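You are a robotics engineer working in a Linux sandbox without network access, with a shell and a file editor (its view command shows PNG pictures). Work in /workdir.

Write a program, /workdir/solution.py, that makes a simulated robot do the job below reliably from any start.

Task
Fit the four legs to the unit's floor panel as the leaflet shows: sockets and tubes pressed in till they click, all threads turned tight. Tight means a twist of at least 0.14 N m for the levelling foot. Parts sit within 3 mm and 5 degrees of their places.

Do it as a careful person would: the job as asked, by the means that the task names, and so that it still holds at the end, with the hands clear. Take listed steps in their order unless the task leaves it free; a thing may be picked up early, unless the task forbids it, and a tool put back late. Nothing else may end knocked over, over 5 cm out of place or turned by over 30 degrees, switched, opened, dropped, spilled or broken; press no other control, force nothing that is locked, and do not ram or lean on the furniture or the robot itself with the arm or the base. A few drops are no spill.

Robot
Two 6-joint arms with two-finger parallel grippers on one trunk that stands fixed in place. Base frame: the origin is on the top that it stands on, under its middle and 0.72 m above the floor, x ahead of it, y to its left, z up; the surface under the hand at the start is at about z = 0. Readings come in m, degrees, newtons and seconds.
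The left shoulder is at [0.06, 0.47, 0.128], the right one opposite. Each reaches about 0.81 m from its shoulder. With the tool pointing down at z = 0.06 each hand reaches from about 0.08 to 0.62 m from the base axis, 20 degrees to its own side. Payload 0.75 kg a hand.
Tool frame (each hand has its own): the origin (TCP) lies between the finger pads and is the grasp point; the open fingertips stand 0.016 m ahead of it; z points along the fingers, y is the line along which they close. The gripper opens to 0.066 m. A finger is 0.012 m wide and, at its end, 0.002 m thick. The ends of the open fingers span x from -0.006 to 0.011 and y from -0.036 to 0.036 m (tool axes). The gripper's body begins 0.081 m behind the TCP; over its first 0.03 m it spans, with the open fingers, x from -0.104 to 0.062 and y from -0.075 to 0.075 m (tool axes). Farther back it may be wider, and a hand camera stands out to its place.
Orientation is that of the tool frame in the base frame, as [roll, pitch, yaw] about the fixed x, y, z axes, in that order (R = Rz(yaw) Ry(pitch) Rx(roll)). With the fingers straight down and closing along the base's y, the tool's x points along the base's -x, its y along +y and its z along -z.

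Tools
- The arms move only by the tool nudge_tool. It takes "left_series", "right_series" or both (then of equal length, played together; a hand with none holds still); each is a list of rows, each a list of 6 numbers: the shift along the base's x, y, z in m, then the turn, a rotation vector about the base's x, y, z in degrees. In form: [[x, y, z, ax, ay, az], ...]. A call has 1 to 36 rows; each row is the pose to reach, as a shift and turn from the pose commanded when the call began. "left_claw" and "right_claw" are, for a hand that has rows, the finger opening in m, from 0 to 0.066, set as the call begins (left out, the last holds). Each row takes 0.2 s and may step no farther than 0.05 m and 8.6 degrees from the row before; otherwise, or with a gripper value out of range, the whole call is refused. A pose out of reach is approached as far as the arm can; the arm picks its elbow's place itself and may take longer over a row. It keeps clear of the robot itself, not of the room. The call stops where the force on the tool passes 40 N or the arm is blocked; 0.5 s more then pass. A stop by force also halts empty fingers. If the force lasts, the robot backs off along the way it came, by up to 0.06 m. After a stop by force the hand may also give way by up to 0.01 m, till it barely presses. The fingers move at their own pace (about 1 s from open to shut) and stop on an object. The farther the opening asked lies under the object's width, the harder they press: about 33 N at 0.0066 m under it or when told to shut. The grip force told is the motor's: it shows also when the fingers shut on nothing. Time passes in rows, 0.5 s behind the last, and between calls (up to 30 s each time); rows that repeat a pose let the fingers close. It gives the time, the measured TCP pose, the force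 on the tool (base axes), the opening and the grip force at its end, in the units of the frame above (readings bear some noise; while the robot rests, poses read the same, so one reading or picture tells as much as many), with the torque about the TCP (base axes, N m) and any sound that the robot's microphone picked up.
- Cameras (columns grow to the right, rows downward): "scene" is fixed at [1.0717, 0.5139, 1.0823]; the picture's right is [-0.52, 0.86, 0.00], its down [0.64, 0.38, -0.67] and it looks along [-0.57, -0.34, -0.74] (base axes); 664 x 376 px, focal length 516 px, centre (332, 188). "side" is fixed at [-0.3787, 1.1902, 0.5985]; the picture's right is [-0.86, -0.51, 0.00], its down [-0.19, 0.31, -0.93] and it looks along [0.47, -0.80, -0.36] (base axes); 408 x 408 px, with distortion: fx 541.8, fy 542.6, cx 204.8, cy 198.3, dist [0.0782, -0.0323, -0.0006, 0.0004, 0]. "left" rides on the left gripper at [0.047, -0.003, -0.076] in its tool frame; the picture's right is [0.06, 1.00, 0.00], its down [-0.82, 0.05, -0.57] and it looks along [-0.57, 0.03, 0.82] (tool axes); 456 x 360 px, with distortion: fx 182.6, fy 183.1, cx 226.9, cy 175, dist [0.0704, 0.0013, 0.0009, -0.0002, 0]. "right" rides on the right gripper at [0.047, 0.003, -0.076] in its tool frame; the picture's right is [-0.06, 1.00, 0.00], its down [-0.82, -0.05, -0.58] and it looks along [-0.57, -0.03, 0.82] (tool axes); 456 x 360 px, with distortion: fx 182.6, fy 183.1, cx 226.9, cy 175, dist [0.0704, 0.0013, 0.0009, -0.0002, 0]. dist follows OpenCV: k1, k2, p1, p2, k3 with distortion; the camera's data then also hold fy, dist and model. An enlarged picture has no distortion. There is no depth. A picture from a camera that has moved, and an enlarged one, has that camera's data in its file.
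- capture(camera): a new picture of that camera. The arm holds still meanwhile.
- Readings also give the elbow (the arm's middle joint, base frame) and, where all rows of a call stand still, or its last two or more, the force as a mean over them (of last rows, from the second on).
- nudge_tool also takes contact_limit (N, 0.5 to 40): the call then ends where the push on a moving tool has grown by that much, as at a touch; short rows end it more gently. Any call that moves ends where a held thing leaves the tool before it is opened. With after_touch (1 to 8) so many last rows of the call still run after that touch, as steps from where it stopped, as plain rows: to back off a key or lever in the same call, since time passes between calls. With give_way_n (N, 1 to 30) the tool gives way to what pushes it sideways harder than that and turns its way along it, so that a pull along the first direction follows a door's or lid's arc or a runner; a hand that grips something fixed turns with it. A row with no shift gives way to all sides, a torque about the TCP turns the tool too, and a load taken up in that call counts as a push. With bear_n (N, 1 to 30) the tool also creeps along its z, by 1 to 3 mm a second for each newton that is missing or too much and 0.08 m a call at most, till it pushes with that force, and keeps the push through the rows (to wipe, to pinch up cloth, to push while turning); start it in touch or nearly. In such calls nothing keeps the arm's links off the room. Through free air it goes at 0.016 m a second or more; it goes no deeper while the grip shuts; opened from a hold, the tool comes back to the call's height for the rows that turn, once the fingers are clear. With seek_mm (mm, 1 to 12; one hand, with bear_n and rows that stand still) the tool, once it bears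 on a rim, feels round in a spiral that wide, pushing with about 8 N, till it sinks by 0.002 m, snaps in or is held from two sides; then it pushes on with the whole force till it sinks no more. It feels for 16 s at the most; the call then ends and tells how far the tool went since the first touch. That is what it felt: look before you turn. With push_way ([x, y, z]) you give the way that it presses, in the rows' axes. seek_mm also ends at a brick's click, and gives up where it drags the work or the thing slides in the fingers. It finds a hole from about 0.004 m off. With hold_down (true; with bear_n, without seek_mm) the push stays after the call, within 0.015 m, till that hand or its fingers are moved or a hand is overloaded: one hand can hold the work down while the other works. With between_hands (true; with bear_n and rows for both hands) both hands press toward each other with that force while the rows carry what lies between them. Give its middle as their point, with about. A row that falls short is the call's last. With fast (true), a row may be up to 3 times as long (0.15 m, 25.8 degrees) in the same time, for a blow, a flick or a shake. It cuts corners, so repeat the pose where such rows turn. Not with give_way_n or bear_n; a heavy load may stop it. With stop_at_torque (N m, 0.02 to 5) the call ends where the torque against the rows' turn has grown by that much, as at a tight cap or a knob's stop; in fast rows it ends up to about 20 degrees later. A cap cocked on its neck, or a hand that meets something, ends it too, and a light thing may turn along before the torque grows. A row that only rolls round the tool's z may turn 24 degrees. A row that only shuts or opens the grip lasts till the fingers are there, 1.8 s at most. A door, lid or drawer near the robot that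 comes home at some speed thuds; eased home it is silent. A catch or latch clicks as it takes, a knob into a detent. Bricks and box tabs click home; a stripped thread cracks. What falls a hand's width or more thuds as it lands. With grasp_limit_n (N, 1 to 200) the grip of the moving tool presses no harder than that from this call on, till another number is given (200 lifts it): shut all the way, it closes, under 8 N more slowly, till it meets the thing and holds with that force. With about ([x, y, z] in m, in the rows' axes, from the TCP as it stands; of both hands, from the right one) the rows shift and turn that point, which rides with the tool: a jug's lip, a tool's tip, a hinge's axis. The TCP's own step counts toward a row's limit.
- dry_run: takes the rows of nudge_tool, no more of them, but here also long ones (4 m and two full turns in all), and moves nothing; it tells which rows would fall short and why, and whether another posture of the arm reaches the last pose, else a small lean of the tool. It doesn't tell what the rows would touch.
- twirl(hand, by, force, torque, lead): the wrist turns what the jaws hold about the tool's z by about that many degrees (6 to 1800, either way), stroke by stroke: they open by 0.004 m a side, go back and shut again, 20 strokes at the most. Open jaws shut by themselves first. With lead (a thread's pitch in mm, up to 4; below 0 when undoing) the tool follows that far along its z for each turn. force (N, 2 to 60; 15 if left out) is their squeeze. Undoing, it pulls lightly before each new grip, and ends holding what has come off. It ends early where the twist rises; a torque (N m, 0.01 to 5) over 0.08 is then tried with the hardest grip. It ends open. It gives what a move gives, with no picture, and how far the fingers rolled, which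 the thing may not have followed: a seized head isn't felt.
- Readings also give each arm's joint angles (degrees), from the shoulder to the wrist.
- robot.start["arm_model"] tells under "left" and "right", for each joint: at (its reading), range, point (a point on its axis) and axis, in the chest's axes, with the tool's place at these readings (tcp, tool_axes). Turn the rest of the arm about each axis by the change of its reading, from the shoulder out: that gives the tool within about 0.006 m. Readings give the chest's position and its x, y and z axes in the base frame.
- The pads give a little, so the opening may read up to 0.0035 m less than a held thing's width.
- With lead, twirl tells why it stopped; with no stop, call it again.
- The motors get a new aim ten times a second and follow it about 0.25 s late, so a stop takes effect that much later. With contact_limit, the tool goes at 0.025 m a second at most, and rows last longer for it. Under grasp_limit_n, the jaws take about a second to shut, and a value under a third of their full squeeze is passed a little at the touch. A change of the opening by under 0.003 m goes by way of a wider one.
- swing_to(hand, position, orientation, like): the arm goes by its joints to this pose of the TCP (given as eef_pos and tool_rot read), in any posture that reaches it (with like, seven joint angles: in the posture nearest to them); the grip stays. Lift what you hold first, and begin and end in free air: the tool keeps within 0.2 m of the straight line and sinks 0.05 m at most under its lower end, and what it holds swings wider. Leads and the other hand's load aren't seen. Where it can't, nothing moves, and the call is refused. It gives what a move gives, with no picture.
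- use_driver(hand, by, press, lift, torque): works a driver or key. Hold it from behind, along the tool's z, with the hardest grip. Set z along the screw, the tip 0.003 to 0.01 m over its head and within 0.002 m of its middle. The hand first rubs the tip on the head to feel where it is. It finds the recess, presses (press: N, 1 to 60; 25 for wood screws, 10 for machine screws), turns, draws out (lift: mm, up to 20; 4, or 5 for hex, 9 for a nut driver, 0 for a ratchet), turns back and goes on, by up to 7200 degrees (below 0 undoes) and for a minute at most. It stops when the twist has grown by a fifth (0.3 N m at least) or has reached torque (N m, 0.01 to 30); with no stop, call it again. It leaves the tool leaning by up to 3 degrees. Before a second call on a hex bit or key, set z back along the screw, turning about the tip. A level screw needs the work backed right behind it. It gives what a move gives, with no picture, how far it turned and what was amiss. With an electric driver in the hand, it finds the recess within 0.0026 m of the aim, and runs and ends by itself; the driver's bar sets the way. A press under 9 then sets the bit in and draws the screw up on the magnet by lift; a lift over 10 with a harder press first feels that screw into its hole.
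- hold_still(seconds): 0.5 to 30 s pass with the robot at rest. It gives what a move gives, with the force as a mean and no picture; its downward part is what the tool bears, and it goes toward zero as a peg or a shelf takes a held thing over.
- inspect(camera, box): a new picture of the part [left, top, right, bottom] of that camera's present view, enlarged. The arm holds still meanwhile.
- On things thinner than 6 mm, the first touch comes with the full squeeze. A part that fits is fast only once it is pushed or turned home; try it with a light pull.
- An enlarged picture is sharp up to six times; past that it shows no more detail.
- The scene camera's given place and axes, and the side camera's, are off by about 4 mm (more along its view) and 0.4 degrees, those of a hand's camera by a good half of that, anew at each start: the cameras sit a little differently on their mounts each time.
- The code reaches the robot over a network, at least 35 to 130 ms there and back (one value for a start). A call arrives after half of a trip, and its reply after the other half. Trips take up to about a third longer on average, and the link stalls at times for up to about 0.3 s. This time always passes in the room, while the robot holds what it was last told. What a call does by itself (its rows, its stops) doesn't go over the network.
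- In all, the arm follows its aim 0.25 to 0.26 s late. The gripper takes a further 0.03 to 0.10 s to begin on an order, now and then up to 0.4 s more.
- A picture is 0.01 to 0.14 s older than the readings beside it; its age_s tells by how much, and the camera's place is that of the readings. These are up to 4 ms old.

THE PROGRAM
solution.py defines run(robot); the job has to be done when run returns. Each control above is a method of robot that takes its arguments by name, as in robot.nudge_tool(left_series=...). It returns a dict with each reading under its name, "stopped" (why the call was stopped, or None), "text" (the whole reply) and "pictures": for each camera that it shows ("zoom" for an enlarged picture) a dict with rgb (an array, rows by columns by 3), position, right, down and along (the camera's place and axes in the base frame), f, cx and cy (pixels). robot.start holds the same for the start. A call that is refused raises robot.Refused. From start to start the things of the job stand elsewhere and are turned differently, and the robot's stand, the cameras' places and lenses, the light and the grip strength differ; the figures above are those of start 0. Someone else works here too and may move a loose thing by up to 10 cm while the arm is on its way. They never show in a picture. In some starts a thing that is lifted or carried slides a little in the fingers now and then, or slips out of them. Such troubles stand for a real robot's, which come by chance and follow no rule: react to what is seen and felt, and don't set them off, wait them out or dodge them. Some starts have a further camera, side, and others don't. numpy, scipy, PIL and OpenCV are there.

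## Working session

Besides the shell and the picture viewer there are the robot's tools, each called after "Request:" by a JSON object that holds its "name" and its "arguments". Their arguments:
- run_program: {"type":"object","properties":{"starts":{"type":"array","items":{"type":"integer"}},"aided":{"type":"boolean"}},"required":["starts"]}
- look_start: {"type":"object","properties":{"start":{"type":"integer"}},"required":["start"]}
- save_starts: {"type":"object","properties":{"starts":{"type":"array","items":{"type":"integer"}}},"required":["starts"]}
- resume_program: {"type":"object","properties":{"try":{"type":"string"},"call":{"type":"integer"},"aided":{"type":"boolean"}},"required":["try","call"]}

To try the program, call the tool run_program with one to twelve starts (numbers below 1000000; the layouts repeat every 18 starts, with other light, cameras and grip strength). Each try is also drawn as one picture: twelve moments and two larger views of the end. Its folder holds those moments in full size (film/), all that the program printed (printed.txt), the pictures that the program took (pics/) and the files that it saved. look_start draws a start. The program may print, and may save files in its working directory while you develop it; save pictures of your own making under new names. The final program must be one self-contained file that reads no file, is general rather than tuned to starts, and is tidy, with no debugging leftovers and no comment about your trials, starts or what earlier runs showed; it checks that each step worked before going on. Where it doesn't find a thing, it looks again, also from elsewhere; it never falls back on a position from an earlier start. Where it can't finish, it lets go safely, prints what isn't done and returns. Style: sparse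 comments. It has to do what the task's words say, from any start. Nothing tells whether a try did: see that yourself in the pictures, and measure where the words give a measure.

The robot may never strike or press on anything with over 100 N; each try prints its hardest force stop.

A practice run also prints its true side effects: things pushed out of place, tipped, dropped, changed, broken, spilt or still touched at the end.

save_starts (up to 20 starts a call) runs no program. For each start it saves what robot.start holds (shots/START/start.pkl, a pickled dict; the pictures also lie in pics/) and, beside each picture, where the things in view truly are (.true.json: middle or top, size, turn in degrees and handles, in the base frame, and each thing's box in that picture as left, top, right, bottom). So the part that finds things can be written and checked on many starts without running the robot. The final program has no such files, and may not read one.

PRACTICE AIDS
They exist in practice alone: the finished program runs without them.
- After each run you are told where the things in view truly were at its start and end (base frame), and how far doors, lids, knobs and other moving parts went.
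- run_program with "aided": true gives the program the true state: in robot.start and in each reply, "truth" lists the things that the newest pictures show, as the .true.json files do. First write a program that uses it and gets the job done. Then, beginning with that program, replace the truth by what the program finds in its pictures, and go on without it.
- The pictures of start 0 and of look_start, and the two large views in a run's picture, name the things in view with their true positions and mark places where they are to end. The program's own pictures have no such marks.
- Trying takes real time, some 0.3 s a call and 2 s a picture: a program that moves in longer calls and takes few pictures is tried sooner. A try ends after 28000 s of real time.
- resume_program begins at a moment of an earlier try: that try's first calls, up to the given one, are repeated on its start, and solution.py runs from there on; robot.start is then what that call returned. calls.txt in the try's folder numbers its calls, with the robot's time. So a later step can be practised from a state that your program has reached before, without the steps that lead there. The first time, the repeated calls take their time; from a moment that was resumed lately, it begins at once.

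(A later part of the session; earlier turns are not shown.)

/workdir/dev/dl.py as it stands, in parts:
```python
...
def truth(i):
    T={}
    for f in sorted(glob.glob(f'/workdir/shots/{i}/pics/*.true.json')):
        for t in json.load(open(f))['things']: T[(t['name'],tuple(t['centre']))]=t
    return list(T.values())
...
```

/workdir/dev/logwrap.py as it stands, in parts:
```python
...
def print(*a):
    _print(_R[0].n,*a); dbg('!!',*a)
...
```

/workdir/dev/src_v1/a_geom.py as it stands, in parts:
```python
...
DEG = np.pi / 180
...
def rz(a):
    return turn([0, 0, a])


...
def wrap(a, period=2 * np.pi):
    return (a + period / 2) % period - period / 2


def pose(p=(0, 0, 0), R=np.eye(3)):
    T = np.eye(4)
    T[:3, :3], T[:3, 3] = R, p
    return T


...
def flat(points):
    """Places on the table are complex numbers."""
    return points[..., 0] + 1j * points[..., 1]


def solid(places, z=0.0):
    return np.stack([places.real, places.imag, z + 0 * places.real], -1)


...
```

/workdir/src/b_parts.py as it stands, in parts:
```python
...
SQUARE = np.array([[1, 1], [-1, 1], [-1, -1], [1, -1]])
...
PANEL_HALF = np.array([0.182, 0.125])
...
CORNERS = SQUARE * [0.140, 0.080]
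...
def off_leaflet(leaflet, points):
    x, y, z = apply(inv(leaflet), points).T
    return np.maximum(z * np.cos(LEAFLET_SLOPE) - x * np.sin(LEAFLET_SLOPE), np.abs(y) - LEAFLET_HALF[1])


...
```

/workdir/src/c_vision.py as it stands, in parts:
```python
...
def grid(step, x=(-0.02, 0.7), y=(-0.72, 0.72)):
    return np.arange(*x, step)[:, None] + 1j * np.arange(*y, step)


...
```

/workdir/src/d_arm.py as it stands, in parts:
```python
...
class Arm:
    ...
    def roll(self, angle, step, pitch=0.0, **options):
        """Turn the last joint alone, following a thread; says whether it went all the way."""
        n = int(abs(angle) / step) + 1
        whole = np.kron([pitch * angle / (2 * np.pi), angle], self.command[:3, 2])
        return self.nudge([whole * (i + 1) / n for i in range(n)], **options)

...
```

```bash
cd /workdir/dev && cat > q10.py <<'EOF'
from lib import *
S=np.array([.06+.47j,.06-.47j])
for i in range(18):
    th=truth(i); p=[t for t in th if 'panel' in t['name']][0]; t=min([t for t in th if 'leaflet' in t['name']],key=lambda t:abs(t['centre'][1]))
    yaw=wrap(t['yaw']*DEG,np.pi/2); Lf=pose([*t['centre'][:2],0],rz(yaw))@pose([-.086,0,0])
    c=complex(*p['centre'][:2]); a=p['yaw']*DEG
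    rim=flat(np.linspace(SQUARE*PANEL_HALF,np.roll(SQUARE,1,0)*PANEL_HALF,30).reshape(-1,2))
    def rs(c,a): return np.abs((c+np.exp(1j*a)*flat(CORNERS))[:,None]-S).min(1)
    def room(c,a):
        P=c+np.exp(1j*a)*rim
        return np.array([np.abs(P).min()-.05,np.abs(P[:,None]-S).min()-.1,off_leaflet(Lf,solid(P)).min()])
    out=[]
    for maxa in(0,8,16):
        best=min(((rs(c+d,a+b*DEG).max(),d,b) for d in grid(.005,(-.04,.041),(-.04,.041)).ravel() if abs(d)<=.0401 for b in range(-maxa,maxa+1,2) if (room(c+d,a+b*DEG)>=np.minimum(room(c,a),.012)-1e-6).all()),key=lambda x:x[0])
        out.append('%.3f (%.0f,%.0f,%d)'%(best[0],best[1].real*1e3,best[1].imag*1e3,best[2]))
    print(i,p['centre'][:2],p['yaw'],p['size'],np.sort(rs(c,a)),room(c,a),out if rs(c,a).max()>.52 else '')
EOF
python3 q10.py
```

```text
0 [0.252, 0.018] 1.0 [0.364, 0.25, 0.018] [0.378 0.409 0.496 0.529] [0.02  0.23  0.064] ['0.510 (-5,-20,0)', '0.509 (-5,-0,-6)', '0.509 (-5,-0,-6)']Traceback (most recent call last):
  File "/workdir/dev/q10.py", line 4, in <module>
    th=truth(i); p=[t for t in th if 'panel' in t['name']][0]; t=min([t for t in th if 'leaflet' in t['name']],key=lambda t:abs(t['centre'][1]))
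                                                                 ~~~^^^^^^^^^^^^^^^^^^^^^^^^^^^^^^^^^^^^^^^^^^^^^^^^^^^^^^^^^^^^^^^^^^^^^^^^^^^^
ValueError: min() iterable argument is empty
```

```bash
cd /workdir/dev && sed -i "s/t=min(\[t for t in th if 'leaflet' in t\['name'\]\],/t=min([t for t in th if 'leaflet' in t['name']]+[dict(centre=[.8,.3],yaw=0)],/" q10.py && python3 q10.py
```

```text
0 [0.252, 0.018] 1.0 [0.364, 0.25, 0.018] [0.378 0.409 0.496 0.529] [0.02  0.23  0.064] ['0.510 (-5,-20,0)', '0.509 (-5,-0,-6)', '0.509 (-5,-0,-6)']
1 [0.353, 0.048] -93.0 [0.364, 0.25, 0.018] [0.355 0.434 0.476 0.523] [0.175 0.194 0.174] ['0.484 (-25,-30,0)', '0.475 (-35,-15,-6)', '0.473 (-40,-0,-10)']
2 [0.319, 0.052] -90.0 [0.364, 0.25, 0.018] [0.331 0.422 0.438 0.511] [0.144 0.171 0.207] 
3 [0.311, -0.005] -92.0 [0.364, 0.25, 0.018] [0.368 0.376 0.458 0.476] [0.136 0.211 0.055] 
4 [0.244, 0.227] -11.0 [0.364, 0.25, 0.018] [0.151 0.296 0.387 0.464] [ 0.095 -0.01   0.205] 
5 [0.293, 0.021] -1.0 [0.364, 0.25, 0.018] [0.379 0.423 0.527 0.552] [0.061 0.225 0.036] ['0.518 (-35,-15,0)', '0.515 (-40,-0,-4)', '0.515 (-40,-0,-4)']
6 [0.249, 0.06] 1.0 [0.364, 0.25, 0.018] [0.336 0.45  0.463 0.56 ] [0.018 0.188 0.025] ['0.528 (-0,-40,0)', '0.510 (-0,-35,-8)', '0.510 (-0,-35,-8)']
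7 [0.254, 0.037] 87.0 [0.364, 0.25, 0.018] [0.313 0.386 0.409 0.45 ] [0.077 0.157 0.097] 
8 [0.263, 0.077] 179.0 [0.364, 0.25, 0.018] [0.317 0.467 0.473 0.577] [0.03  0.166 0.047] ['0.540 (-15,-35,0)', '0.522 (-0,-40,-8)', '0.518 (-5,-35,-10)']
9 [0.281, 0.119] -164.0 [0.364, 0.25, 0.018] [0.319 0.408 0.479 0.542] [0.071 0.173 0.171] ['0.503 (-25,30,0)', '0.490 (-30,25,8)', '0.478 (-25,30,16)']
10 [0.346, 0.021] -89.0 [0.364, 0.25, 0.018] [0.371 0.407 0.476 0.51 ] [0.171 0.212 0.013] 
11 [0.333, 0.001] -85.0 [0.364, 0.25, 0.018] [0.382 0.384 0.469 0.498] [0.157 0.224 0.03 ] 
12 [0.351, 0.02] -88.0 [0.364, 0.25, 0.018] [0.375 0.409 0.478 0.516] [0.176 0.216 0.017] 
13 [0.337, 0.02] 92.0 [0.364, 0.25, 0.018] [0.367 0.402 0.467 0.505] [0.163 0.209 0.019] 
14 [0.353, -0.029] -86.0 [0.364, 0.25, 0.018] [0.37  0.418 0.49  0.507] [0.175 0.209 0.177] 
15 [0.315, 0.04] -90.0 [0.364, 0.25, 0.018] [0.339 0.409 0.443 0.499] [0.14  0.18  0.052] 
16 [0.33, 0.039] -93.0 [0.364, 0.25, 0.018] [0.348 0.416 0.464 0.501] [0.153 0.188 0.04 ] 
17 [0.315, -0.01] -90.0 [0.364, 0.25, 0.018] [0.365 0.382 0.463 0.477] [0.14  0.207 0.067] 
```

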